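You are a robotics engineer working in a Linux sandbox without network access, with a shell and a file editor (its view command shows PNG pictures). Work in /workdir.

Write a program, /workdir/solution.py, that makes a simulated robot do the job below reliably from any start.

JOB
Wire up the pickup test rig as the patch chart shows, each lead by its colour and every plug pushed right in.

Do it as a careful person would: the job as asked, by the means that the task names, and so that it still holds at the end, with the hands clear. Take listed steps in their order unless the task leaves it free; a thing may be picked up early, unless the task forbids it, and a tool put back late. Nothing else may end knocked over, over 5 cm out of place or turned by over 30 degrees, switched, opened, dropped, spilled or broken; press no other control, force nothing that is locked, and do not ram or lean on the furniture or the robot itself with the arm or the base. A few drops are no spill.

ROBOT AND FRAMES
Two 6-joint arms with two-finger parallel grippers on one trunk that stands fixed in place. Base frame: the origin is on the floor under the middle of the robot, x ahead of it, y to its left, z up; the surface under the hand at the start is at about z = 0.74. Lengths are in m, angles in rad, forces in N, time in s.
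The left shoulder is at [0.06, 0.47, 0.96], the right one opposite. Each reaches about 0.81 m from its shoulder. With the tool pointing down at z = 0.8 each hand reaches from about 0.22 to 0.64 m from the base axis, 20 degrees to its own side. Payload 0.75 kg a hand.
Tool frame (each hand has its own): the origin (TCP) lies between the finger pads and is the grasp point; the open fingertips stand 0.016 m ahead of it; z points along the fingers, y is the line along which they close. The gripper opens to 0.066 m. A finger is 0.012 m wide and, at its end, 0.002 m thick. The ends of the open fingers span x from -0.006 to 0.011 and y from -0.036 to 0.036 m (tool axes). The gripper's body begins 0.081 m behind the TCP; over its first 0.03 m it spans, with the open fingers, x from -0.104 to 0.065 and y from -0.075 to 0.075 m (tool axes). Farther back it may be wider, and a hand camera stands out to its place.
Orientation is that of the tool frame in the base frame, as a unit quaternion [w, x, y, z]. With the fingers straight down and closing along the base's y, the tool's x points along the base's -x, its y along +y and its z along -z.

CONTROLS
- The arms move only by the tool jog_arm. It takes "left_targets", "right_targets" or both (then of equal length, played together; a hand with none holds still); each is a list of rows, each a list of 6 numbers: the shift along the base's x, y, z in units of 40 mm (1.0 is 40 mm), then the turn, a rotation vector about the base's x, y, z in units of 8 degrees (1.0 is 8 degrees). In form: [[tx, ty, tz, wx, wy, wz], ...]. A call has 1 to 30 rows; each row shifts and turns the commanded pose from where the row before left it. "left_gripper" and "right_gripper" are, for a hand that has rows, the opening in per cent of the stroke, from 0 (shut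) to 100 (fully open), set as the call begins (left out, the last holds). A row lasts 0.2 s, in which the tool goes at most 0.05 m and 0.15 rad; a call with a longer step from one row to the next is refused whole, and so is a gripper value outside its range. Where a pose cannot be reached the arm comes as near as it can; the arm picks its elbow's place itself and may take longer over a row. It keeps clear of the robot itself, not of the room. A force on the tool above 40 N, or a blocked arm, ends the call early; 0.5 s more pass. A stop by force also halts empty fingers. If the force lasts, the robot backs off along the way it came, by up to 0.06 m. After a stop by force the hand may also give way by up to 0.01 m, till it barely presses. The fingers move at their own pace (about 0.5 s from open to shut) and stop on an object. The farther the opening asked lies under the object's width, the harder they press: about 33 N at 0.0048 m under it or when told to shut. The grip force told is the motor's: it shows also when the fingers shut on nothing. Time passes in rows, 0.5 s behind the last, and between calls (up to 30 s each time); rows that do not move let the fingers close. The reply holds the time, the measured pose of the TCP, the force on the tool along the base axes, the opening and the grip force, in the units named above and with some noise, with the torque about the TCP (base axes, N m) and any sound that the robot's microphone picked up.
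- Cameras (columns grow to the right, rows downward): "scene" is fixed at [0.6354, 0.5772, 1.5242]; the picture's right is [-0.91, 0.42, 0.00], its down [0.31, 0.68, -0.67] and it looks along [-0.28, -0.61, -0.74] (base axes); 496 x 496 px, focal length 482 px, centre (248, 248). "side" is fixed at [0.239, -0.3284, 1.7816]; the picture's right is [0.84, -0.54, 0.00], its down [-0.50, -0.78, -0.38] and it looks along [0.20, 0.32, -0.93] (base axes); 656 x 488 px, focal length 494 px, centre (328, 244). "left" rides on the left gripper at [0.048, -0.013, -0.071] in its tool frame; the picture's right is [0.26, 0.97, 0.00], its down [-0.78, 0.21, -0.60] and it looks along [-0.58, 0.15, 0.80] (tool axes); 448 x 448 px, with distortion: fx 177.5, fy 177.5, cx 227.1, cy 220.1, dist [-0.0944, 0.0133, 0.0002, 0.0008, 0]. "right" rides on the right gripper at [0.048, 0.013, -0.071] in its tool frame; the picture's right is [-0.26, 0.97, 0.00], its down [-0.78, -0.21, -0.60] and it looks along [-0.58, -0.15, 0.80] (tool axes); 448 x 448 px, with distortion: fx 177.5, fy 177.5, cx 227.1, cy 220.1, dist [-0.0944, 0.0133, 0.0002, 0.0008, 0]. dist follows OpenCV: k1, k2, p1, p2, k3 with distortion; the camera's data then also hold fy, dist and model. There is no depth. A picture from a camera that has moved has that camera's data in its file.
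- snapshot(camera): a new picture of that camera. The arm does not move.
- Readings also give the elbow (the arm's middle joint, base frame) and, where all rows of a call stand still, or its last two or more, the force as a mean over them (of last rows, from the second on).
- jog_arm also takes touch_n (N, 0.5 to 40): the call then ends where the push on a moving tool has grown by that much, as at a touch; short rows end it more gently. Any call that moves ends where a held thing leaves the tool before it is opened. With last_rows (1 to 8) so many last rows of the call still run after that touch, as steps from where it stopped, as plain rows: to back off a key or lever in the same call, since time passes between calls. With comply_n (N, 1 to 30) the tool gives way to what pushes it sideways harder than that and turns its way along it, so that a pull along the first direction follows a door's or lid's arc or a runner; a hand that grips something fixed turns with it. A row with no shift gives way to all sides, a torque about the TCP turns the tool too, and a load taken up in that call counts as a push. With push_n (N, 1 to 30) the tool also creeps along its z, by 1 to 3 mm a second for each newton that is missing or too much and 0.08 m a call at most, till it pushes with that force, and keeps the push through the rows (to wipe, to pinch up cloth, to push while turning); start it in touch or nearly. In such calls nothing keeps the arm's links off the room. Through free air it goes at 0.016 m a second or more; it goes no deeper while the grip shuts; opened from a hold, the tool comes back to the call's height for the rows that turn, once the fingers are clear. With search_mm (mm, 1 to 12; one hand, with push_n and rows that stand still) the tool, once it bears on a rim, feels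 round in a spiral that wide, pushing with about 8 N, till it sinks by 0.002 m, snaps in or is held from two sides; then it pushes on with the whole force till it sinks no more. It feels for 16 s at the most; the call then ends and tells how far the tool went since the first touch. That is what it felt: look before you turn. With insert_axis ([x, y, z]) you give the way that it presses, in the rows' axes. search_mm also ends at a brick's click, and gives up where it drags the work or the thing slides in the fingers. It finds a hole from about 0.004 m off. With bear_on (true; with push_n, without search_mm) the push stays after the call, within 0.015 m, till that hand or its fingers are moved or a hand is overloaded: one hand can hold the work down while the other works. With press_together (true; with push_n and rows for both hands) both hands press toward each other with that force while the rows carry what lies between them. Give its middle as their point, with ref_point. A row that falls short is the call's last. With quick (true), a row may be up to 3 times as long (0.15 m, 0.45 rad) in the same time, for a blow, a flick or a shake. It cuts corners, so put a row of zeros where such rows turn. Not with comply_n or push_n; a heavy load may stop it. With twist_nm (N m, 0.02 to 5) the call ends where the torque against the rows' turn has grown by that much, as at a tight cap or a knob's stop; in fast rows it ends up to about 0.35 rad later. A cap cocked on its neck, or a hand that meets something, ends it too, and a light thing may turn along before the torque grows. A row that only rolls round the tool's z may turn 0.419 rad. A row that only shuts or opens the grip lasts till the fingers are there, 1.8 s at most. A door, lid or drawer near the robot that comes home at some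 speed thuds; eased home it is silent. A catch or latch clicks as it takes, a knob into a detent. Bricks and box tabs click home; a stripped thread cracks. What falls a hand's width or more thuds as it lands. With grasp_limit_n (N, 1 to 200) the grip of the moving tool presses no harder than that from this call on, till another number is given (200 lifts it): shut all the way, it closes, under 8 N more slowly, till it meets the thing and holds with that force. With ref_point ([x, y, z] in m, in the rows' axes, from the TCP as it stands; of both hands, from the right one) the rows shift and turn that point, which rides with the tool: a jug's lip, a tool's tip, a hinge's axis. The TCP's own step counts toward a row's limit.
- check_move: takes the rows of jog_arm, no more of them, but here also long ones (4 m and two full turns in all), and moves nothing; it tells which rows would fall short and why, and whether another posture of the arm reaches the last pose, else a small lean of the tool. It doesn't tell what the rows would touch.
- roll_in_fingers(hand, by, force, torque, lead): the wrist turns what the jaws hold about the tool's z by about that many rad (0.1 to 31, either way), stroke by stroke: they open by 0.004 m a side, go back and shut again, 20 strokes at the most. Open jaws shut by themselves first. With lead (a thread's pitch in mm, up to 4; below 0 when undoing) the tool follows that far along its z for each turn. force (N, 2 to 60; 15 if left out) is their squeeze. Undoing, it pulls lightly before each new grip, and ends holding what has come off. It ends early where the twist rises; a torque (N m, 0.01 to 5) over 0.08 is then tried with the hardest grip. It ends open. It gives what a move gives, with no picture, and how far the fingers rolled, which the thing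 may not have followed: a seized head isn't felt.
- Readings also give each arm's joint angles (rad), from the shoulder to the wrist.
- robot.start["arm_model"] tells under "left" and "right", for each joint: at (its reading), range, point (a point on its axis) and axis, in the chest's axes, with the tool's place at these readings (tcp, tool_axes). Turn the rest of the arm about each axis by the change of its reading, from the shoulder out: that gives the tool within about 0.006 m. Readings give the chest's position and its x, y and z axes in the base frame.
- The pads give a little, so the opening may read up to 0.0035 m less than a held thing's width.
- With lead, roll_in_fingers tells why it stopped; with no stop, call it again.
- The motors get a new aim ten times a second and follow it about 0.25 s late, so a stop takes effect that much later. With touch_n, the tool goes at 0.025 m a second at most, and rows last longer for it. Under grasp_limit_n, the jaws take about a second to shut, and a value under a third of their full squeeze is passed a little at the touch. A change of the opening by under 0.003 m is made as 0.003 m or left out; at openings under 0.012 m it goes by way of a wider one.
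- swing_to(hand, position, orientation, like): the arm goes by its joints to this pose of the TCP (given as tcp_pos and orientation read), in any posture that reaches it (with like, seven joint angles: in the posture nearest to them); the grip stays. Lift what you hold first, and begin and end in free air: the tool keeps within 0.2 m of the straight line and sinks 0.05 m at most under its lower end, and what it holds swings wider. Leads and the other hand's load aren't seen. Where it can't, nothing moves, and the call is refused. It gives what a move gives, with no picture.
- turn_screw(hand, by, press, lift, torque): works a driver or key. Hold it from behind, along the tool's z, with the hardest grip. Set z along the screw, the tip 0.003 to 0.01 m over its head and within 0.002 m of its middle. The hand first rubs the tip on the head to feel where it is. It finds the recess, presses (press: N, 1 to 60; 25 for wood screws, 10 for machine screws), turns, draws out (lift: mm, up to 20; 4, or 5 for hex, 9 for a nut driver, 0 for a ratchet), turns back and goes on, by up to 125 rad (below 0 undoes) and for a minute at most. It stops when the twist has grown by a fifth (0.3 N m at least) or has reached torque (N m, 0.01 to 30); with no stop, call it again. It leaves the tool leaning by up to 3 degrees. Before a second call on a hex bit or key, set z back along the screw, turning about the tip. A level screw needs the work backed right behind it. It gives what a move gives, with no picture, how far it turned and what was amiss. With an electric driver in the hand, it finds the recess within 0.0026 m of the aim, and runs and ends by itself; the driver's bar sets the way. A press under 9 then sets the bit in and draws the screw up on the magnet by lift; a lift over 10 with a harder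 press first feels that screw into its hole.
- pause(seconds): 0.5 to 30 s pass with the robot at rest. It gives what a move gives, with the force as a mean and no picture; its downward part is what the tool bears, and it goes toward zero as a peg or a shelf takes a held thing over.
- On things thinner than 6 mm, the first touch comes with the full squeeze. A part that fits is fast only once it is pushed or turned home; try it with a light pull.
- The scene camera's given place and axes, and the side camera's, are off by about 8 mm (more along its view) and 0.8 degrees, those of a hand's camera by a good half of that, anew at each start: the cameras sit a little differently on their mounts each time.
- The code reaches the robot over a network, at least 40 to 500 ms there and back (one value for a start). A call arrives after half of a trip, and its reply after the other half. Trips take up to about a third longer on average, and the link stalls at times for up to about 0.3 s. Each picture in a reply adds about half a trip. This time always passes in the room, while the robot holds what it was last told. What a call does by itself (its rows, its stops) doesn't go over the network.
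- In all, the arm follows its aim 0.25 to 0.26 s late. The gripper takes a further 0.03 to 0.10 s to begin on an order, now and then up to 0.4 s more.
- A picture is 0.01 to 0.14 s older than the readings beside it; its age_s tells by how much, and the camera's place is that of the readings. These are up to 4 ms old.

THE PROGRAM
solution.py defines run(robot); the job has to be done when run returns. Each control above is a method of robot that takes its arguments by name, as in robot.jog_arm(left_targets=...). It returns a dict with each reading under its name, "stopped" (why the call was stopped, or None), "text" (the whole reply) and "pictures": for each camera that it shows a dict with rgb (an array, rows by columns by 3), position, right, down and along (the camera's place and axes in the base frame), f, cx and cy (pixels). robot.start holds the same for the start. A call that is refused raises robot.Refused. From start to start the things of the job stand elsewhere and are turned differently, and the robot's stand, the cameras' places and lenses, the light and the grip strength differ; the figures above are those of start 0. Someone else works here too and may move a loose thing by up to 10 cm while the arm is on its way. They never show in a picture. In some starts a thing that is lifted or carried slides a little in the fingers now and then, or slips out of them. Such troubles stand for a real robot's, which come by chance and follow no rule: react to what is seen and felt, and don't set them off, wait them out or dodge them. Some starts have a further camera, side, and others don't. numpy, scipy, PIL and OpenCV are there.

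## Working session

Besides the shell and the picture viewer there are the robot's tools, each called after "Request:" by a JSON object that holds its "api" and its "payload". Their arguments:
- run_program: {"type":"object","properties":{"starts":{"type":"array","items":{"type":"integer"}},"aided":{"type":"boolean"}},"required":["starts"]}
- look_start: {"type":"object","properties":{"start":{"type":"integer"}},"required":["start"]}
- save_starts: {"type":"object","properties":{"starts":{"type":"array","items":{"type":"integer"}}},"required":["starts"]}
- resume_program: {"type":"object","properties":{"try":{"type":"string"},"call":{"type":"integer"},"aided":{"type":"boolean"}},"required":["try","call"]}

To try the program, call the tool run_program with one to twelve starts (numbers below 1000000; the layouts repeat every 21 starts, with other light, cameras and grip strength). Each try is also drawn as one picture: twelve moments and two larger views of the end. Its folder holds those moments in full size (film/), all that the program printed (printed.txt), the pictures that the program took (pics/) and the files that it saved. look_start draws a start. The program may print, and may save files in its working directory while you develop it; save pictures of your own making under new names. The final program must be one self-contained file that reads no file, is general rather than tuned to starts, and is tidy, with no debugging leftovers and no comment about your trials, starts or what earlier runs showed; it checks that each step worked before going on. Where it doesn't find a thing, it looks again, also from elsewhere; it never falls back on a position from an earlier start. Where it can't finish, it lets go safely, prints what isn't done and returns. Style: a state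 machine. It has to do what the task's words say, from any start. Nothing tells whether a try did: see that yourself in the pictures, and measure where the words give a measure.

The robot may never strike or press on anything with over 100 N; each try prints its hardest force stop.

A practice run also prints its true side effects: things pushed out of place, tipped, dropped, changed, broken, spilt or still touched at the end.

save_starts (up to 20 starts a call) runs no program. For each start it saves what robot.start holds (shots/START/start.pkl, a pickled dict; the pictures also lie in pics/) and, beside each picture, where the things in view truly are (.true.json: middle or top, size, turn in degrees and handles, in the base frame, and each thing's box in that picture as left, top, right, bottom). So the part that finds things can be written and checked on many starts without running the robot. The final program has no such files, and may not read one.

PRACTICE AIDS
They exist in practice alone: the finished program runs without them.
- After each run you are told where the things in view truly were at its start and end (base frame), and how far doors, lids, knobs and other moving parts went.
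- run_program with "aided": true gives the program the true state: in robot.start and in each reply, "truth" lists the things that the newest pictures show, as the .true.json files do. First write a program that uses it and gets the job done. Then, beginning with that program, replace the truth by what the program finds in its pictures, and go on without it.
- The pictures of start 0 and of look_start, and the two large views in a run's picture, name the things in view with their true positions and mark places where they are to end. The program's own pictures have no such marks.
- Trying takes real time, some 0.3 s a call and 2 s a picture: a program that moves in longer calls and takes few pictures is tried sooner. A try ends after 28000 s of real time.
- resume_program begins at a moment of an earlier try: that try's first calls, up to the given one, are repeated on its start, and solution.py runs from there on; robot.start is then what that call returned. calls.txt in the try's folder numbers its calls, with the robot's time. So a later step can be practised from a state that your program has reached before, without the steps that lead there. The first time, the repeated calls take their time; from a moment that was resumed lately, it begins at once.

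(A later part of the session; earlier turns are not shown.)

```bash
cd /workdir && cat src/c_arm.py
```

```text
# ---------------------------------------------------------------- the arms

UPPER_ARM = np.array([0.0596, 0.0, 0.3])
FOREARM, HAND = 0.3, 0.1997
ROW_SHIFT, ROW_TURN = 0.04, rad(8)
JOINT_STIFFNESS = np.array([43.0, 265.0, 227.0, 30.0, 65.0, 10.0])
STROKE = 0.066


class Setback(Exception):
    """A step did not go as planned."""


def finger_sections():
    """Along a finger: z in the tool frame, half its breadth and its thickness."""
    z = np.array([0.015, 0.007, -0.002, -0.013, -0.025, -0.038, -0.052, -0.066])
    return z, np.interp(-z, [-0.016, 0.038, 0.052], [0.006, 0.027, 0.02]), np.minimum(0.002 + 0.44 * (0.015 - z), 0.026)


@lru_cache(None)
def hand_spheres(width, side):
    """Rows of x, y, z and radius in the tool frame, with a margin that grows from the fingertips back."""
    rows = [(k * (half - thick / 2), sign * (width + thick) / 2, z, thick / 2 + 0.07 * (0.015 - z))
            for z, half, thick in zip(*finger_sections()) for k in (-1, 0, 1) for sign in (-1, 1)]
    rows += [(0, y, -0.083, 0.027) for y in np.linspace(-0.06, 0.06, 7)]
    rows += [(x, y, z, 0.023) for x, z in ((-0.098, -0.111), (-0.078, -0.122)) for y in (-0.012, 0.012)]
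    rows += [(-0.05, 0, -0.12, 0.022), (-0.012, 0, -0.11, 0.034), (0, 0, -0.15, 0.042), (0, 0, -0.2, 0.04)]
    rows += [(0.054, 0.013 * side, -0.079, 0.015), (0.034, 0.013 * side, -0.083, 0.01)]
    return np.array(rows)


class Arm:
    """One arm: its calibrated kinematics, and moves that allow for the joints' friction.

    Joint vectors and poses are the true ones, that is the readings with the offsets added.
    """

    def __init__(self, link, name):
        self.link, self.name = link, name
        model = link.reading["arm_model"][name]
        self.side = np.sign(model["axis"][0][2])
        self.shoulder = np.array(model["point"][1]) + np.round(link.reading["chest position"], 2)
        self.limits = np.delete(model["range"], 2, 0).T
        self.offsets, self.mount_error = np.zeros(6), np.zeros(6)
        self.lag, self.aim, self.sent = np.zeros(6), None, None
        self.pin_error = np.zeros(3)
        place, axes = self.read_pose()
        camera = Camera(link.reading["pictures"][name]).in_frame(place, axes)
        self.mount = camera.place, camera.axes

    def chain(self, q):
        """A point on each joint's axis, the axes, and the tool's pose."""
        waist = rot_z(self.side * q[0])
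        upper = waist @ rot_y(q[1])
        elbow = self.shoulder + upper @ UPPER_ARM
        fore = upper @ rot_y(q[2])
        wrist = elbow + fore[:, 2] * FOREARM
        rolled = fore @ rot_z(self.side * q[3])
        axes = rolled @ rot_y(q[4]) @ rot_z(self.side * q[5])
        points = np.array([self.shoulder, self.shoulder, elbow, wrist, wrist, wrist])
        spins = np.array([self.side * UP, waist[:, 1], waist[:, 1],
                          self.side * fore[:, 2], rolled[:, 1], self.side * axes[:, 2]])
        return points, spins, wrist + axes[:, 2] * HAND, axes

    def forward(self, q):
        return self.chain(q)[2:]

    def jacobian(self, q):
        points, spins, place, _ = self.chain(q)
        return np.c_[np.cross(spins, place - points), spins].T

    def inverse(self, place, axes, near=None):
        """The joints for a tool pose, or None; with near, on the wrist's branch nearest to it."""
        reach = place - axes[:, 2] * HAND - self.shoulder
        upper, crook = norm(UPPER_ARM), np.arctan2(UPPER_ARM[0], UPPER_ARM[2])
        cosine = (reach @ reach - upper ** 2 - FOREARM ** 2) / (2 * upper * FOREARM)
        if abs(cosine) > 1:
            return None
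        waist, bend = np.arctan2(reach[1], reach[0]), np.arccos(cosine)
        lift = np.arctan2(norm(reach[:2]), reach[2]) - np.arctan2(FOREARM * np.sin(bend), upper + FOREARM * cosine)
        m = (rot_z(waist) @ rot_y(lift + bend)).T @ axes
        q = np.array([self.side * waist, lift - crook, bend + crook, self.side * np.arctan2(m[1, 2], m[0, 2]),
                      np.arccos(np.clip(m[2, 2], -1, 1)), self.side * np.arctan2(m[2, 1], -m[2, 0])])
        if near is None:
            return q
        flipped = np.r_[q[:3], q[3] + np.pi, -q[4], q[5] + np.pi]
        return min((near + wrap(each - near) for each in (q, flipped)), key=lambda each: norm(each - near))

    def slack(self, q):
        """How far the joints are from their stops, the stretched arm and the straight wrist."""
        if q is None:
            return -1.0
        return min((q - self.limits[0]).min(), (self.limits[1] - q).min(), q[2] - 0.4, abs(q[4]) - 0.1)

    def reading(self, what):
        return self.link.reading[f"{self.name}_{what}"]

    def read_pose(self):
        quaternion = np.roll(self.reading("orientation"), -1)
        return np.array(self.reading("tcp_pos")), Rotation.from_quat(quaternion).as_matrix()

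    def read_joints(self, pose=None):
        """The joint readings, sharpened by the steadier reading of the tool's pose."""
        q = raw = np.delete(self.reading("joint angles"), 2)
        place, axes = pose or self.read_pose()
        weights = np.repeat([5.0, 0.3], 3)
        for _ in range(2):
            at, turned = self.forward(q)
            jacobian = self.jacobian(q) * weights[:, None]
            error = np.r_[place - at, rotvec(axes @ turned.T)] * weights
            q = q + np.linalg.solve(jacobian.T @ jacobian + np.eye(6), jacobian.T @ error + raw - q)
        return q

    @property
    def joints(self):
        return self.read_joints() + self.offsets

    @property
    def pose(self):
        return self.forward(self.joints)

    def camera_pose(self, q, mount_error=None):
        error = self.mount_error if mount_error is None else mount_error
        place, axes = self.forward(q)
        return place + axes @ (self.mount[0] + error[:3]), axes @ rot(error[3:]) @ self.mount[1]

    def look(self):
        """A picture from the hand, with the camera's calibrated place; its joints are the read ones."""
        picture = self.link.call("snapshot", camera=self.name)["pictures"][self.name]
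        given = Camera(picture)
        axes = given.axes @ self.mount[1].T
        q = self.read_joints((given.place - axes @ self.mount[0], axes))
        camera = Camera(picture, *self.camera_pose(q + self.offsets))
        camera.arm, camera.joints = self, q
        camera.fingers = self.finger_outlines(*self.forward(q + self.offsets))
        return camera

    def finger_outlines(self, place, axes):
        width = self.reading("gripper_width")
        corners = np.array([(k * half, width / 2 + out * thick, z) for z, half, thick in zip(*finger_sections())
                            for k in (-1, 0, 1) for out in (0, 1)])
        return [place + (corners * [1, sign, 1]) @ axes.T for sign in (-1, 1)]

    def load(self, q):
        """The torque of the arm's own weight on the shoulder and the elbow."""
        points, spins, place, _ = self.chain(q)
        masses = ((0.8, (points[1] + points[2]) / 2), (0.9, (points[2] + points[3]) / 2), (0.7, (points[3] + place) / 2))
        return [sum(9.81 * m * np.cross(UP, at - points[j]) @ spins[j] for m, at in masses[j - 1:]) for j in (1, 2)]

    def friction(self, q):
        """How far each joint's command runs ahead of it in a slow move."""
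        shoulder, elbow = np.abs(self.load(q))
        return np.array([2.4, 9.5 + 1.1 * shoulder, 2.8 + elbow, 2.0, 5.5, 2.0]) / 1000

    def command(self, q, lag):
        shoulder, elbow = self.load(q)
        sag = np.array([0, 0.002 * (shoulder - 6), 0.011 * (elbow - 1.3), 0, -0.012, 0])
        return self.forward(q - self.offsets + lag - sag)

    def send(self, poses, still=0, opening=None, **options):
        """Commands these poses, one a row; tells whether a touch ended the move."""
        rows = []
        for place, axes in poses:
            shift, turn = place - self.sent[0], rotvec(axes @ self.sent[1].T)
            parts = int(max(norm(shift) / 0.048, norm(turn) / 0.145)) + 1
            rows += [list(np.r_[shift / ROW_SHIFT, turn / ROW_TURN] / parts)] * parts
            self.sent = place, axes
        rows += [[0.0] * 6] * still
        if opening is not None:
            options[f"{self.name}_gripper"] = opening
        for first in range(0, len(rows), 30):
            reply = self.link.call("jog_arm", **{f"{self.name}_targets": rows[first:first + 30]}, **options)
            if reply["stopped"] or "out of reach" in reply["text"]:
                self.lag = np.zeros(6)
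                if "touch_n" in options and "as much as was asked" in str(reply["stopped"]):
                    return True
                raise Setback(reply["stopped"] or "a pose was out of reach")
        return False

    def head(self, before, goal):
        """Takes goal as the aim, and lets the command of each joint that has to move run ahead by its friction."""
        self.lag = np.where(abs(goal - before) > 2e-4, np.sign(goal - before) * self.friction(goal), self.lag)
        self.aim = goal

    def follow(self, path, again=False, **options):
        """Runs through joint vectors. With again it goes on from the last command, so that a move repeats exactly."""
        if not again:
            self.aim = self.joints
            self.sent = self.command(self.aim, self.lag)
        poses = []
        for goal in path:
            self.head(self.aim, goal)
            poses.append(self.command(goal, self.lag))
        return self.send(poses, **options)

    def press(self, path, forces, point):
        """Commands each joint vector of path, and as much beyond it as it takes to push with its force at point."""
        poses = []
        for before, goal, force in zip([path[0], *path], path, forces):
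            points, spins = self.chain(goal)[:2]
            self.head(before, goal)
            poses.append(self.command(goal, self.lag + np.cross(spins, point - points) @ force / JOINT_STIFFNESS))
        self.send(poses, still=1)

    def grip(self, opening):
        self.follow([], still=4, opening=opening)
        return self.reading("gripper_width")

    def placed(self, q, place):
        """Joints that put the tool at place with the wrist bent as in q, or None."""
        q = q.copy()
        for _ in range(12):
            error = place - self.forward(q)[0]
            if norm(error) < 2e-4:
                return q
            step = np.linalg.lstsq(self.jacobian(q)[:3, :3], error, rcond=None)[0]
            q[:3] += step / max(1, norm(step) / 0.3)
        return None

    def spaced(self, start, goal, step):
        """Evenly spaced joint vectors from start to goal, the start left out."""
        probes = [self.forward(q) for q in np.linspace(start, goal, 5)]
        longest = max(max(norm(b[0] - a[0]) / step, norm(rotvec(b[1] @ a[1].T)) / 0.13) for a, b in zip(probes, probes[1:]))
        count = int(max(4 * longest, abs(goal - start).max() / 0.15)) + 1
        return list(np.linspace(start, goal, count + 1)[1:])

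    def blend(self, start, goal, step):
        """Like spaced, but with the tool on a straight line as far as the arm reaches it."""
        path, ends = self.spaced(start, goal, step), (self.forward(start)[0], self.forward(goal)[0])
        line = [self.placed(q, place) for q, place in zip(path, np.linspace(*ends, len(path) + 1)[1:])]
        return line if all(self.slack(q) > -0.05 for q in line) else path

    def line(self, start, place, axes=None, step=0.02):
        """Joint vectors that carry the tool along a line, turning evenly, or None where that is out of reach."""
        p0, r0 = self.forward(start)
        turn = np.zeros(3) if axes is None else rotvec(axes @ r0.T)
        count = int(max(norm(place - p0) / step, norm(turn) / 0.12)) + 1
        path = [start]
        for share in np.arange(1, count + 1) / count:
            q = self.inverse(p0 + share * (place - p0), rot(share * turn) @ r0, path[-1])
            if self.slack(q) < -0.05:
                return None
            path.append(q)
        return path[1:]

    def move(self, place, axes=None, step=0.02, **options):
        path = self.line(self.joints, place, axes, step)
        if path is None:
            raise Setback("a straight move was out of reach")
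        return self.follow(path, **options)

    def locate(self, point):
        place, axes = self.pose
        return place + axes @ point

    def spheres(self, q, width, cargo=()):
        """Centres and radii of spheres that cover the hand, the forearm and the cargo, given in the tool frame."""
        points, _, place, axes = self.chain(q)
        hand = np.vstack([hand_spheres(round(width, 3), self.side), *cargo])
        forearm = np.linspace(points[3], points[2], 6)[1:]
        return np.r_[place + hand[:, :3] @ axes.T, forearm], np.r_[hand[:, 3], [0.04] * 5]


class Approach:
    """A straight way in for a point of the tool, starting back behind its goal.

    The hand swivels a little about that point on the way, so that no joint sticks. The way then repeats
    closely, and each pass aims off by what the one before it missed.
    """

    def __init__(self, arm, axes, point, back):
        self.arm, self.axes, self.point, self.back = arm, axes, point, back
        self.bias, self.miss, self.passes = np.zeros(3), np.zeros(3), 0
        inverse = np.linalg.pinv(arm.jacobian(arm.joints))
        swivels = [twist * UP + 0.045 * heading(k * np.pi / 6) for twist in (-0.09, -0.05, 0.05, 0.09) for k in range(12)]
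        rates = abs(np.array([np.r_[back - np.cross(swivel, axes @ point), swivel] for swivel in swivels]) @ inverse.T)
        self.swivel = swivels[np.argmax(np.minimum(rates.min(1), 0.025) - 0.02 * rates.max(1))]

    def glide(self, goal, shares):
        """Passes through these shares of the way, 1 being its start and 0 the goal; returns how far off it ends."""
        arm, path = self.arm, [self.arm.joints]
        for share in shares:
            axes = rot(share * self.swivel) @ self.axes
            path.append(arm.inverse(goal + self.bias + share * self.back - axes @ self.point, axes, path[-1]))
            if path[-1] is None:
                raise Setback("an approach was out of reach")
        arm.follow(path[1:], again=self.passes > 0, still=1)
        return goal + shares[-1] * self.back - arm.locate(self.point)

    def line_up(self, goal, share, good):
        """Repeats the way as far as share, till good accepts the miss."""
        for _ in range(5):
            self.bias += np.clip(self.miss * (0.9 if self.passes == 1 else 0.7), -0.005, 0.005)
            self.miss = self.glide(goal, [1, *np.linspace(1, share, 5)])
            self.passes += 1
            if good(self.miss):
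                break
        return self.miss


class Link:
    """The robot, with its newest readings."""

    def __init__(self, robot):
        self.robot, self.reading = robot, dict(robot.start)
        self.snaps = 0

    def call(self, control, **arguments):
        reply = getattr(self.robot, control)(**arguments)
        self.reading.update({key: value for key, value in reply.items() if key != "pictures"})
        self.snaps += "snap" in str(reply.get("heard"))
        return reply


class Calibration:
    """Joint offsets, camera mounts and the rig's pose, fitted to the hands' views of the panel."""

    SPREAD = np.r_[0.03, 0.015, 0.015, 0.06, 0.04, 0.06, [0.005] * 3, [0.008] * 3]
    MODEL_NOISE = np.diag(np.repeat([0.0003, 0.0012], 3) ** 2)

    def __init__(self, arms, table):
        self.arms, self.views = arms, []
        self.rig = np.array([0.5, -0.07, table + RIG_HEIGHT, 0.0])
        self.panel_z = self.rig[2]

    def on_panel(self, camera, rig=None):
        rig = self.rig if rig is None else rig
        return camera.in_frame(rig[:3], rot_z(rig[3]))

    def to_base(self, point):
        return self.rig[:3] + rot_z(self.rig[3]) @ point

    def follow_rig(self, camera):
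        """Checks the rig's place in a picture that should show it well; tells whether it has moved."""
        expected = self.on_panel(camera)
        near = norm(LINE_POINTS - expected.place, axis=1) < 0.3
        if (expected.sees(LINE_POINTS, 20) & near).sum() < 120 or expected.place[2] < 0.09:
            return False
        found = track_panel(expected, (), (0.004, 0.01))
        for rig in () if found else search_panel(camera, self.rig[2])[:12:3]:
            found = found or track_panel(self.on_panel(camera, rig), (12, 5), (0.004, 0.02))
        if not found:
            return False
        seen, turn = found[0], camera.axes @ found[0].axes.T
        spot = np.r_[seen.place[:2].clip(-RIG_HALF, RIG_HALF), 0]
        yaw, there = np.arctan2(turn[1, 0], turn[0, 0]), camera.place + turn @ (spot - seen.place)
        if norm((there - self.to_base(spot))[:2]) < 0.004 and abs(yaw - self.rig[3]) < 0.02:
            return False
        self.rig = np.r_[(there - rot_z(yaw) @ spot)[:2], self.rig[2], yaw]
        return True

    def count(self, arm):
        return sum(view[0] is arm for view in self.views)

    def add(self, arm, camera):
        """Takes a picture into the fit; tells whether it showed the panel."""
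        known = self.count(arm)
        guesses = [self.rig] if known else search_panel(camera, self.rig[2])[:12:3]
        for rig in guesses:
            reaches = (28, 12, 5) if known < 3 else (12, 5)
            found = track_panel(self.on_panel(camera, rig), reaches, (0.01, 0.06))
            if found:
                if not self.views:
                    self.rig = rig
                seen, information = found
                weight = np.linalg.cholesky(np.linalg.inv(np.linalg.inv(information) + self.MODEL_NOISE)).T
                self.views.append((arm, camera.joints, seen.place, seen.axes, weight))
                self.fit()
                return True
        return False

    def fit(self):
        def residuals(x):
            turn, errors = rot_z(x[3]), [x[4:] / np.tile(self.SPREAD, len(self.arms)), [(x[2] - self.panel_z) / 0.004]]
            for arm, q, place, axes, weight in self.views:
                own = x[4:].reshape(-1, 12)[self.arms.index(arm)]
                at, turned = arm.camera_pose(q + own[:6], own[6:])
                errors.append(weight @ np.r_[(at - x[:3]) @ turn - place, rotvec(turn.T @ turned @ axes.T)])
            return np.concatenate(errors)

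        start = np.concatenate([self.rig] + [np.r_[arm.offsets, arm.mount_error] for arm in self.arms])
        result = least_squares(residuals, start, loss="soft_l1", f_scale=3, x_scale=0.01, ftol=1e-4)
        self.rig = result.x[:4]
        for arm, own in zip(self.arms, result.x[4:].reshape(-1, 12)):
            arm.offsets, arm.mount_error = own[:6], own[6:]
        return result
```

```bash
cd /workdir && cat src/d_room.py src/e_leads.py
```

```text
# ---------------------------------------------------------------- the room

class Boxes:
    """Named boxes, each given by its middle, its axes and its half sizes."""

    def __init__(self):
        self.boxes = {}

    def put(self, name, middle, axes, half):
        self.boxes[name] = np.asarray(middle, float), axes, np.asarray(half, float)

    def distance(self, points, without=()):
        """How far each point is from the nearest box; below zero inside one."""
        boxes = [box for name, box in self.boxes.items() if name not in without]
        if not boxes:
            return np.ones(len(points))
        middles, axes, halves = (np.array(column) for column in zip(*boxes))
        beyond = abs((points - middles[:, None]) @ axes) - halves[:, None]
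        return (norm(np.maximum(beyond, 0), axis=-1) + np.minimum(beyond.max(-1), 0)).min(0)

    def corners(self, name):
        middle, axes, half = self.boxes[name]
        return middle + (np.array(list(product((-1, 1), repeat=3))) * half) @ axes.T


class Room:
    """What the hands have to keep clear of: hard things, and the space where plugged-in cords stand."""

    def __init__(self, table):
        self.hard, self.soft = Boxes(), Boxes()
        self.hard.put("stand", (-0.2, 0, 0.79), np.eye(3), (0.375, 0.7, 0.05))
        for side in (-1, 1):
            self.hard.put(f"wall {side}", (0.6, 0.71 * side, 1), np.eye(3), (0.42, 0.1, 0.5))
        self.update(np.array([0.5, -0.07, table + RIG_HEIGHT, 0.0]), {})

    def update(self, rig, plugged):
        """Places the rig and the plugs that stand in it."""
        self.origin, self.axes, self.yaw, self.table = rig[:3], rot_z(rig[3]), rig[3], rig[2] - RIG_HEIGHT
        self.plugged = plugged
        self.hard.put("table", (0.6, 0, self.table - 0.1), np.eye(3), (1, 1, 0.1))
        self.hard.put("rig", self.to_base((0, 0, -RIG_HEIGHT / 2)), self.axes, (*RIG_HALF, RIG_HEIGHT / 2))
        self.hard.put("pickups", self.to_base((0.07, 0, 0.009)), self.axes, (0.022, 0.185, 0.009))
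        for number, place in enumerate(TRIMMERS):
            self.hard.put(f"trimmer {number}", self.to_base((*place, 0.003)), self.axes, (0.005, 0.005, 0.003))
        for name in SOCKETS:
            self.hard.boxes.pop(name, None)
            self.soft.boxes.pop(name, None)
            if name in plugged:
                self.hard.put(name, self.socket(name) + 0.02 * UP, self.axes, (0.006, 0.006, 0.02))
                self.soft.put(name, self.socket(name) + 0.06 * UP, self.axes, (0.03, 0.03, 0.06))

    def with_plug(self, socket, colour):
        """The room as it will be with one more plug in."""
        room = deepcopy(self)
        room.update(np.r_[self.origin, self.yaw], {**self.plugged, socket: colour})
        return room

    def to_base(self, point):
        return self.origin + np.asarray(point) @ self.axes.T

    def to_panel(self, point):
        return (point - self.origin) @ self.axes

    def socket(self, name):
        return self.to_base((*SOCKETS[name], 0))

    def level(self, point):
        """The height of the surface under a point."""
        return self.table + RIG_HEIGHT * (abs(self.to_panel(point)[..., :2]) < RIG_HALF).all(-1)

    def clearance(self, arm, q, width, without=(), cargo=()):
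        centres, radii = arm.spheres(q, width, cargo)
        return (self.hard.distance(centres, without) - radii).min()

    def intrusion(self, arm, q, width, without=()):
        """How deep the hand is among the cords, summed over its spheres."""
        centres, radii = arm.spheres(q, width)
        return np.maximum(radii - self.soft.distance(centres, without), 0).sum()

    def in_sight(self, eye, target):
        return self.hard.distance(np.linspace(eye, target, 30)[:-2], SOCKETS).min() > 0

    def route(self, arm, start, goal, width, step, cargo=(), allowed=None):
        """The best of some paths that rise, cross over and come down again, or None."""
        p0, p1 = arm.forward(start)[0], arm.forward(goal)[0]
        least = min(self.clearance(arm, q, width, (), cargo) for q in (start, goal))
        routes = []
        for rise in (None, 0.0, 0.025, 0.05, 0.09, 0.14, 0.2):
            stops = [start, goal]
            if rise is not None:
                height = max(p0[2], p1[2]) + rise
                stops[1:1] = [arm.placed(q, np.r_[p[:2], height]) for q, p in ((start, p0), (goal, p1))]
            if any(arm.slack(q) < -0.05 for q in stops[1:-1]):
                continue
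            path = [q for a, b in zip(stops, stops[1:]) if abs(a - b).max() > 1e-3 for q in arm.blend(a, b, step)] or [goal]
            if allowed and not all(allowed(q) for q in path):
                continue
            if min(self.clearance(arm, q, width, (), cargo) for q in path) >= min(least - 0.002, 0.012):
                intrusion = sum(self.intrusion(arm, q, width) for q in path)
                routes.append((len(path) + 40 * intrusion, path))
                if intrusion == 0:
                    break
        return min(routes, key=lambda route: route[0])[1] if routes else None

    def viewpoint(self, arm, target, distances, slant_cost=None):
        """Joints from which the hand's camera has a free view of target, or None.

        slant_cost rates the direction from target to the camera.
        """
        here, poses = arm.joints, []
        slants = [UP] + [unit(UP + lean * heading(k * np.pi / 4)) for lean in (0.3, 0.6, 1.0) for k in range(8)]
        for distance, slant in product(distances, slants):
            eye = target + distance * slant
            cost = 8 * distance + (slant_cost(slant) if slant_cost else 2 * (1 - slant[2]))
            if not self.in_sight(eye, target):
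                continue
            for k in range(12):
                across = unit(np.cross(slant, heading(k * np.pi / 6)))
                axes = np.c_[np.cross(across, -slant), across, -slant] @ rot_y(0.2)
                q = arm.inverse(eye - axes @ arm.mount[0], axes)
                if arm.slack(q) > 0.15:
                    poses.append((cost + 0.25 * norm(q - here), q))
        best_cost, best = np.inf, None
        for cost, q in sorted(poses, key=lambda pose: pose[0]):
            if cost > best_cost:
                break
            if self.clearance(arm, q, STROKE) > 0.02 and norm(arm.forward(q)[0] - target) > 0.05:
                cost += 10 * self.intrusion(arm, q, STROKE)
                if cost < best_cost:
                    best_cost, best = cost, q
        return best
# ---------------------------------------------------------------- the leads
# Along a plug, from the middle of its barrel toward the pin.

PIN_TIP, PLUG_TAIL, PLUG_RADIUS, PIN_LENGTH = 0.026, -0.022, 0.006, 0.014
PLUG_PARTS = ((-0.012, 0.012, PLUG_RADIUS), (-0.017, -0.012, 0.0036), (-0.023, -0.017, 0.003))
PIN = (0.012, PIN_TIP - 0.002, 0.0016)
HUES = {"red": (2, 0.3), "yellow": (49, 0.26), "green": (132, 0.23), "blue": (-136, 0.26), "purple": (-84, 0.16)}


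def outline_mask(camera, points, grow=0):
    mask = np.zeros(camera.rgb.shape[:2], np.uint8)
    points = points[(points - camera.place) @ camera.axes[:, 2] > 0.01]
    if len(points) > 2:
        hull = cv2.convexHull(camera.project(points).clip(-2000, 2000).round().astype(np.int32))
        cv2.fillConvexPoly(mask, hull, 1)
    return cv2.dilate(mask, np.ones((2 * grow + 1,) * 2, np.uint8)) > 0


def box_mask(eye, rays, middle, axes, half):
    """Which of the rays from eye meet a box."""
    near, far = 0, np.inf
    for axis, size in zip(axes.T, half):
        pace = 1 / (rays @ axis + 1e-12)
        centre, reach = (middle - eye) @ axis * pace, size * abs(pace)
        near, far = np.maximum(near, centre - reach), np.minimum(far, centre + reach)
    return near < far


class View:
    """A hand's picture, balanced on the grey table, with a map of each lead's colour."""

    def __init__(self, camera, room):
        self.camera, self.maps = camera, {}
        self.height = camera.place[2] - room.table
        rays = camera.all_rays()
        ground = camera.on_level_rays(rays, room.table)
        x, y, _ = room.to_panel(camera.on_level_rays(rays, room.origin[2])).astype(np.float32).transpose(2, 0, 1)
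        self.printed = cv2.remap(PRINT_MARGIN, 239.5 - 1000 * y, 149.5 - 1000 * x, cv2.INTER_NEAREST) > 0
        self.fingers = outline_mask(camera, camera.fingers[0], 1) | outline_mask(camera, camera.fingers[1], 1)
        shut = norm(camera.fingers[0][0] - camera.fingers[1][0]) < 0.016
        self.shaded = outline_mask(camera, np.vstack(camera.fingers), 1) & shut
        self.room, self.plugged = room, dict(room.plugged)
        self.boxes = {name: box_mask(camera.place, rays, middle, axes, half + 0.003 * (name != "rig"))
                      for name, (middle, axes, half) in room.hard.boxes.items() if name != "table"}
        self.hidden = self.region("pickups", "chart", "stand", "trimmer")
        self.panel = self.region("rig")
        self.inner_panel = self.panel & (abs(x) < RIG_HALF[0] - 0.003) & (abs(y) < RIG_HALF[1] - 0.012) & ~self.hidden & ~self.fingers
        self.on_table = (rays[..., 2] < -0.2) & (abs(ground[..., :2] - (0.55, -0.05)) < (0.33, 0.6)).all(-1)
        rgb = cv2.GaussianBlur(camera.rgb.astype(np.float32), (0, 0), 0.7)
        grey = self.on_table & ~(self.hidden | self.panel | self.fingers)
        grey = rgb[grey if grey.sum() > 500 else ~self.fingers]
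        self.grey = float(np.median(grey))
        self.rgb = rgb / np.median((grey + 1) / (grey + 1).mean(1, keepdims=True), 0)
        share = self.rgb / (self.rgb.sum(-1, keepdims=True) + 0.15 * self.grey)
        chroma = share @ np.array([1, -0.5 + 0.866j, -0.5 - 0.866j])
        self.hue, self.saturation = np.angle(chroma), abs(chroma)

    def region(self, *names):
        """The pixels of the room's boxes whose names begin so."""
        return np.any([mask for name, mask in self.boxes.items() if name.startswith(names)] + [self.fingers & False], 0)

    def decoys(self, colour):
        """The pixels where something other than a loose plug has this colour."""
        plugged = self.region(*(name for name in self.plugged if self.plugged[name] == colour))
        if colour == "white":
            return plugged | self.hidden | self.printed | self.shaded
        return plugged | self.region(*{"blue": ["trimmer"], "yellow": ["pickups"]}.get(colour, ()))

    def lightness(self):
        """The logarithm of how much lighter each pixel is than the table round it; on the dark rig, half of that."""
        light = np.log((self.rgb.mean(-1) + 1) / (self.grey + 1)).astype(np.float32)
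        size = int(np.clip(0.022 * self.camera.focal[0] / self.height, 15, 45))

        def above(ground, contrast):
            for _ in range(3):
                sums = cv2.blur(cv2.blur(np.dstack([light * ground, ground]), (size, size)), (size, size))
                excess = (light - sums[..., 0] / (sums[..., 1] + 0.02)) / contrast
                ground = ground & (excess < 0.13)
            return excess

        table = (light > np.where(self.fingers, -0.35, -0.6)) & (self.saturation < 0.05) & ~self.panel & ~self.hidden
        return np.where(self.inner_panel, above(self.inner_panel & ~self.printed, 2), above(table, 1))

    def colour_map(self, colour):
        """From 0 to 1, how much each pixel looks like this lead."""
        if colour not in self.maps:
            if colour == "white":
                score = (self.lightness() - 0.06) / 0.28 * np.clip((0.09 - self.saturation) / 0.04, 0, 1)
            else:
                hue, saturation = HUES[colour]
                off = np.degrees(abs(wrap(self.hue - rad(hue))))
                score = (self.saturation / saturation - 0.15) / 0.7 * np.clip((17 - off) / 7, 0, 1)
            self.maps[colour] = (np.clip(score, 0, 1) * ~self.decoys(colour)).astype(np.float32)
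        return self.maps[colour]

    def evidence(self, colour):
        """The colour's map, and as a second channel the weight of each pixel: none where something else covers it."""
        if (colour, "weighted") not in self.maps:
            others = sum(self.colour_map(other) for other in HUES if other != colour)
            weight = np.clip(1 - 2 * others, 0, 1) * ~self.decoys(colour)
            self.maps[colour, "weighted"] = np.dstack([self.colour_map(colour), weight]).astype(np.float32)
        return self.maps[colour, "weighted"]

    def clutter(self, points):
        """How much of the leads' colours there is at these points, from 0 to 1."""
        return float(sum(self.camera.sample(points[None], self.colour_map(colour)) for colour in (*HUES, "white")).mean())

    def standing_plug(self, socket, hole):
        """The plug that stands in a socket, where it seems to be."""
        colour = self.plugged.pop(socket)
        self.shaded |= ~self.inner_panel
        guess = Plug(hole + (PIN_TIP - 0.011) * UP, -UP, across=np.cross(UP, hole - self.camera.place))
        return guess.refined([self], colour, (0.003, 0.0007, 0, 0.03, 0))

    def blobs(self, colour):
        """Where this colour is as thick as a barrel, as points at the height of a lying plug; thickest first."""
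        room, mask = self.room, (self.colour_map(colour) > 0.45) & ~self.region("chart", "stand")
        mask = cv2.morphologyEx(mask.astype(np.uint8), cv2.MORPH_CLOSE, np.ones((3, 3), np.uint8))
        radius = cv2.GaussianBlur(cv2.distanceTransform(mask, cv2.DIST_L2, 5), (0, 0), 1)
        peaks = np.argwhere((radius == cv2.dilate(radius, np.ones((7, 7), np.uint8))) & (radius > 1.5) & (self.on_table | self.panel))
        found = []
        for i, j in peaks:
            point = self.camera.on_level([j, i], room.table + PLUG_RADIUS + RIG_HEIGHT * self.panel[i, j])
            depth = (point - self.camera.place) @ self.camera.axes[:, 2]
            found.append((radius[i, j] * depth / self.camera.focal[0], point))
        points = []
        for thickness, point in sorted(found, key=lambda blob: -blob[0]):
            if 0.0032 < thickness < 0.02 and all(norm(point - other) > 0.015 for other in points):
                points.append(point)
        return points

    def likeness(self, colour, middles, directions, step):
        """For each of many poses of a plug, how well its outline correlates with the colour's map."""
        sight = middles - self.camera.place
        blur = (0.7 * norm(sight, axis=1) / self.camera.focal[0] + 0.2 * step)[:, None, None]
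        sight = unit(sight)
        side = unit(np.cross(sight, directions))
        cosine = (sight * directions).sum(1)[:, None, None]
        sine = np.sqrt(np.maximum(1 - cosine ** 2, 1e-4))
        u = np.arange(-0.011, 0.01101, step)[None, :, None]
        v = np.linspace(-0.0225 * sine - 0.004 * abs(cosine), 0.02 * sine + 0.01 * abs(cosine), int(0.046 / step), axis=2)[..., 0]
        outside = np.min([np.maximum(abs(u) - r, abs(v - (a + b) / 2 * sine) - (b - a) / 2 * sine
                                     - abs(cosine) * np.sqrt(np.maximum(r * r - u * u, 0)))
                          for a, b, r in PLUG_PARTS + (PIN,) * (colour == "white")], 0)
        model = np.clip(0.5 - outside / (3 * blur), 0, 1).reshape(len(middles), -1)
        depth = np.clip(v / sine, PLUG_TAIL, 0.012) * cosine
        points = middles[:, None, None] + sum(length[..., None] * way[:, None, None] for length, way in
                                              ((u, side), (v, np.cross(side, sight)), (depth, sight)))
        seen, weight = self.camera.sample(points.reshape(len(middles), -1, 3), self.evidence(colour)).transpose(2, 0, 1)
        total = weight.sum(1, keepdims=True) + 1e-6
        seen, model = (a - (a * weight).sum(1, keepdims=True) / total for a in (seen, model))
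        spread = ((seen * seen + 0.01) * weight).sum(1) * (model * model * weight).sum(1)
        return (seen * model * weight).sum(1) / np.sqrt(spread + 1e-9) * np.minimum(weight.mean(1) / 0.4, 1)

    def edges(self, colour, plug):
        """Rays to the two straight edges of a plug's barrel, and on which side of it each one is."""
        camera, sight = self.camera, plug.middle - self.camera.place
        side, pixel = unit(np.cross(plug.direction, sight)), norm(sight) / camera.focal[0]
        signs, along = (a.ravel() for a in np.meshgrid((-1, 1), np.linspace(-0.0095, 0.0095, 14)))
        if colour == "white":
            signal = self.rgb.mean(-1)
        else:
            signal = self.rgb @ np.cos(rad(HUES[colour][0] - np.array([0, 120, 240])))
        steps = np.linspace(-3, 3, 25) * pixel
        radii = np.full(len(signs), PLUG_RADIUS)
        for _ in range(3):
            points = plug.at(along[:, None, None]) + (signs[:, None] * (radii[:, None] + steps))[..., None] * side
            profile = map_coordinates(signal, camera.project(points).T[::-1], order=1).T
            fall = np.maximum(-np.gradient(profile, axis=1), 0)
            weights = fall ** 3 * np.exp(-(steps / (2.5 * pixel)) ** 2) + 1e-9
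            radii = radii + (weights * steps).sum(1) / weights.sum(1)
        strength = fall.max(1)
        good = (strength > 0.35 * np.median(strength)) & (abs(radii - PLUG_RADIUS) < 0.0008 + pixel)
        return unit(plug.at(along[:, None]) + (signs * radii)[:, None] * side - camera.place)[good], signs[good]


class Plug:
    """The middle of a plug's barrel, the way that its pin points, and how well the pictures bear that out.

    Its axes point toward the pin, across it as the fingers are to close (level, unless given) and away from the hand.
    """

    def __init__(self, middle, direction, score=0.0, across=None):
        self.middle, self.direction, self.score = middle, direction, score
        away = unit(np.cross(direction, np.cross(direction, UP) + 1e-9 if across is None else across))
        self.axes = np.c_[direction, np.cross(away, direction), away]

    def rolled(self, angle):
        return Plug(self.middle, self.direction, self.score, self.axes @ (0, np.cos(angle), np.sin(angle)))

    def in_frame(self, origin, axes):
        return Plug((self.middle - origin) @ axes, self.direction @ axes, self.score, self.axes[:, 1] @ axes)

    def out_of_frame(self, origin, axes):
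        return self.in_frame(-origin @ axes, axes.T)

    @property
    def yaw(self):
        return np.arctan2(self.direction[1], self.direction[0])

    @property
    def dip(self):
        return -np.arcsin(self.direction[2])

    def at(self, along):
        return self.middle + along * self.direction

    def refined(self, views, colour, spread, rounds=6):
        """The best-fitting pose nearby; spread holds the shifts along the plug's axes, its swing and its dip."""
        random, axes = np.random.default_rng(0), self.axes
        mean, root = np.zeros(5), np.diag(spread)
        for _ in range(rounds):
            trials = mean + random.standard_normal((80, 5)) @ root
            trials[0] = mean
            middles = self.middle + trials[:, :3] @ axes.T
            directions = unit(self.direction + trials[:, 3:] @ axes[:, 1:].T)
            scores = np.mean([view.likeness(colour, middles, directions, 0.0012) for view in views], 0)
            best = trials[np.argsort(-scores)[:12]]
            root = np.linalg.qr(np.r_[(best - best.mean(0)) / 3, 0.35 * root], "r")
            mean = best.mean(0)
        return Plug(self.middle + axes @ mean[:3], unit(self.direction + axes[:, 1:] @ mean[3:]), scores.max(), axes[:, 1])

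    def sharpened(self, views, colour):
        """The same plug with its axis fitted to the edges of its barrel."""
        edges = [(view.camera.place, *view.edges(colour, self)) for view in views]

        def changed(x):
            across = self.axes[:, 1:]
            return Plug(self.middle + across @ x[:2], unit(self.direction + across @ x[2:4]), self.score, self.axes[:, 1])

        def residuals(x):
            plug = changed(x)
            return np.concatenate([unit(np.cross(plug.direction, rays)) @ (eye - plug.middle) - signs * (PLUG_RADIUS + swell)
                                   for (eye, rays, signs), swell in zip(edges, x[4:])])

        zero = np.zeros(4 + len(views))
        spread = [0.001, 0.001, 0.08, 0.08] + [0.0005] * len(views)
        return changed(robust_fit(residuals, zero, zero, spread, (5e-4, 3e-4, 2e-4, 2e-4))[0])


def best_pose(views, colour, middles, directions):
    middles, directions = (np.array(column) for column in zip(*product(middles, directions)))
    scores = np.mean([view.likeness(colour, middles, directions, 0.0022) for view in views], 0)
    return Plug(middles[scores.argmax()], directions[scores.argmax()], scores.max())


def either_way(plug, *fit):
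    """Refines a plug as it is and turned end for end, and returns the better."""
    best = max(plug.refined(*fit), Plug(plug.at(-0.003), -plug.direction).refined(*fit), key=lambda each: each.score)
    return Plug(best.middle, best.direction, best.score)


def lying_plug(view, colour, point):
    """The plug that best fits a blob of one view, taken to lie flat."""
    middles = point + 0.005 * np.array([(0, 0, 0), (1, 0, 0), (-1, 0, 0), (0, 1, 0), (0, -1, 0)])
    plug = best_pose([view], colour, middles, [heading(k * np.pi / 12) for k in range(24)])
    return either_way(plug, [view], colour, (0.003, 0.002, 0, 0.12, 0), 4)


def spatial_plug(views, colour, point, table):
    """The plug that best fits a blob of the last view in all the views, however it lies or hangs."""
    eye = views[-1].camera.place
    heights = np.arange(table + 0.003, min(table + 0.13, eye[2] - 0.06), 0.003)
    line = eye + (point - eye) * ((heights - eye[2]) / (point[2] - eye[2]))[:, None]
    thick = np.min([view.camera.sample(line[None], cv2.blur(view.colour_map(colour), (7, 7)))[0] for view in views], 0)
    directions = [np.cos(dip) * heading(yaw) - np.sin(dip) * UP for dip in rad([-20, 0, 20, 40, 60, 80])
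                  for yaw in np.linspace(0, 2 * np.pi, int(20 * np.cos(dip)) + 2)[1:]]
    plug = best_pose(views, colour, line[np.argsort(-thick)[:8]], directions)
    return either_way(plug, views, colour, (0.003, 0.002, 0.003, 0.15, 0.2), 7)
```

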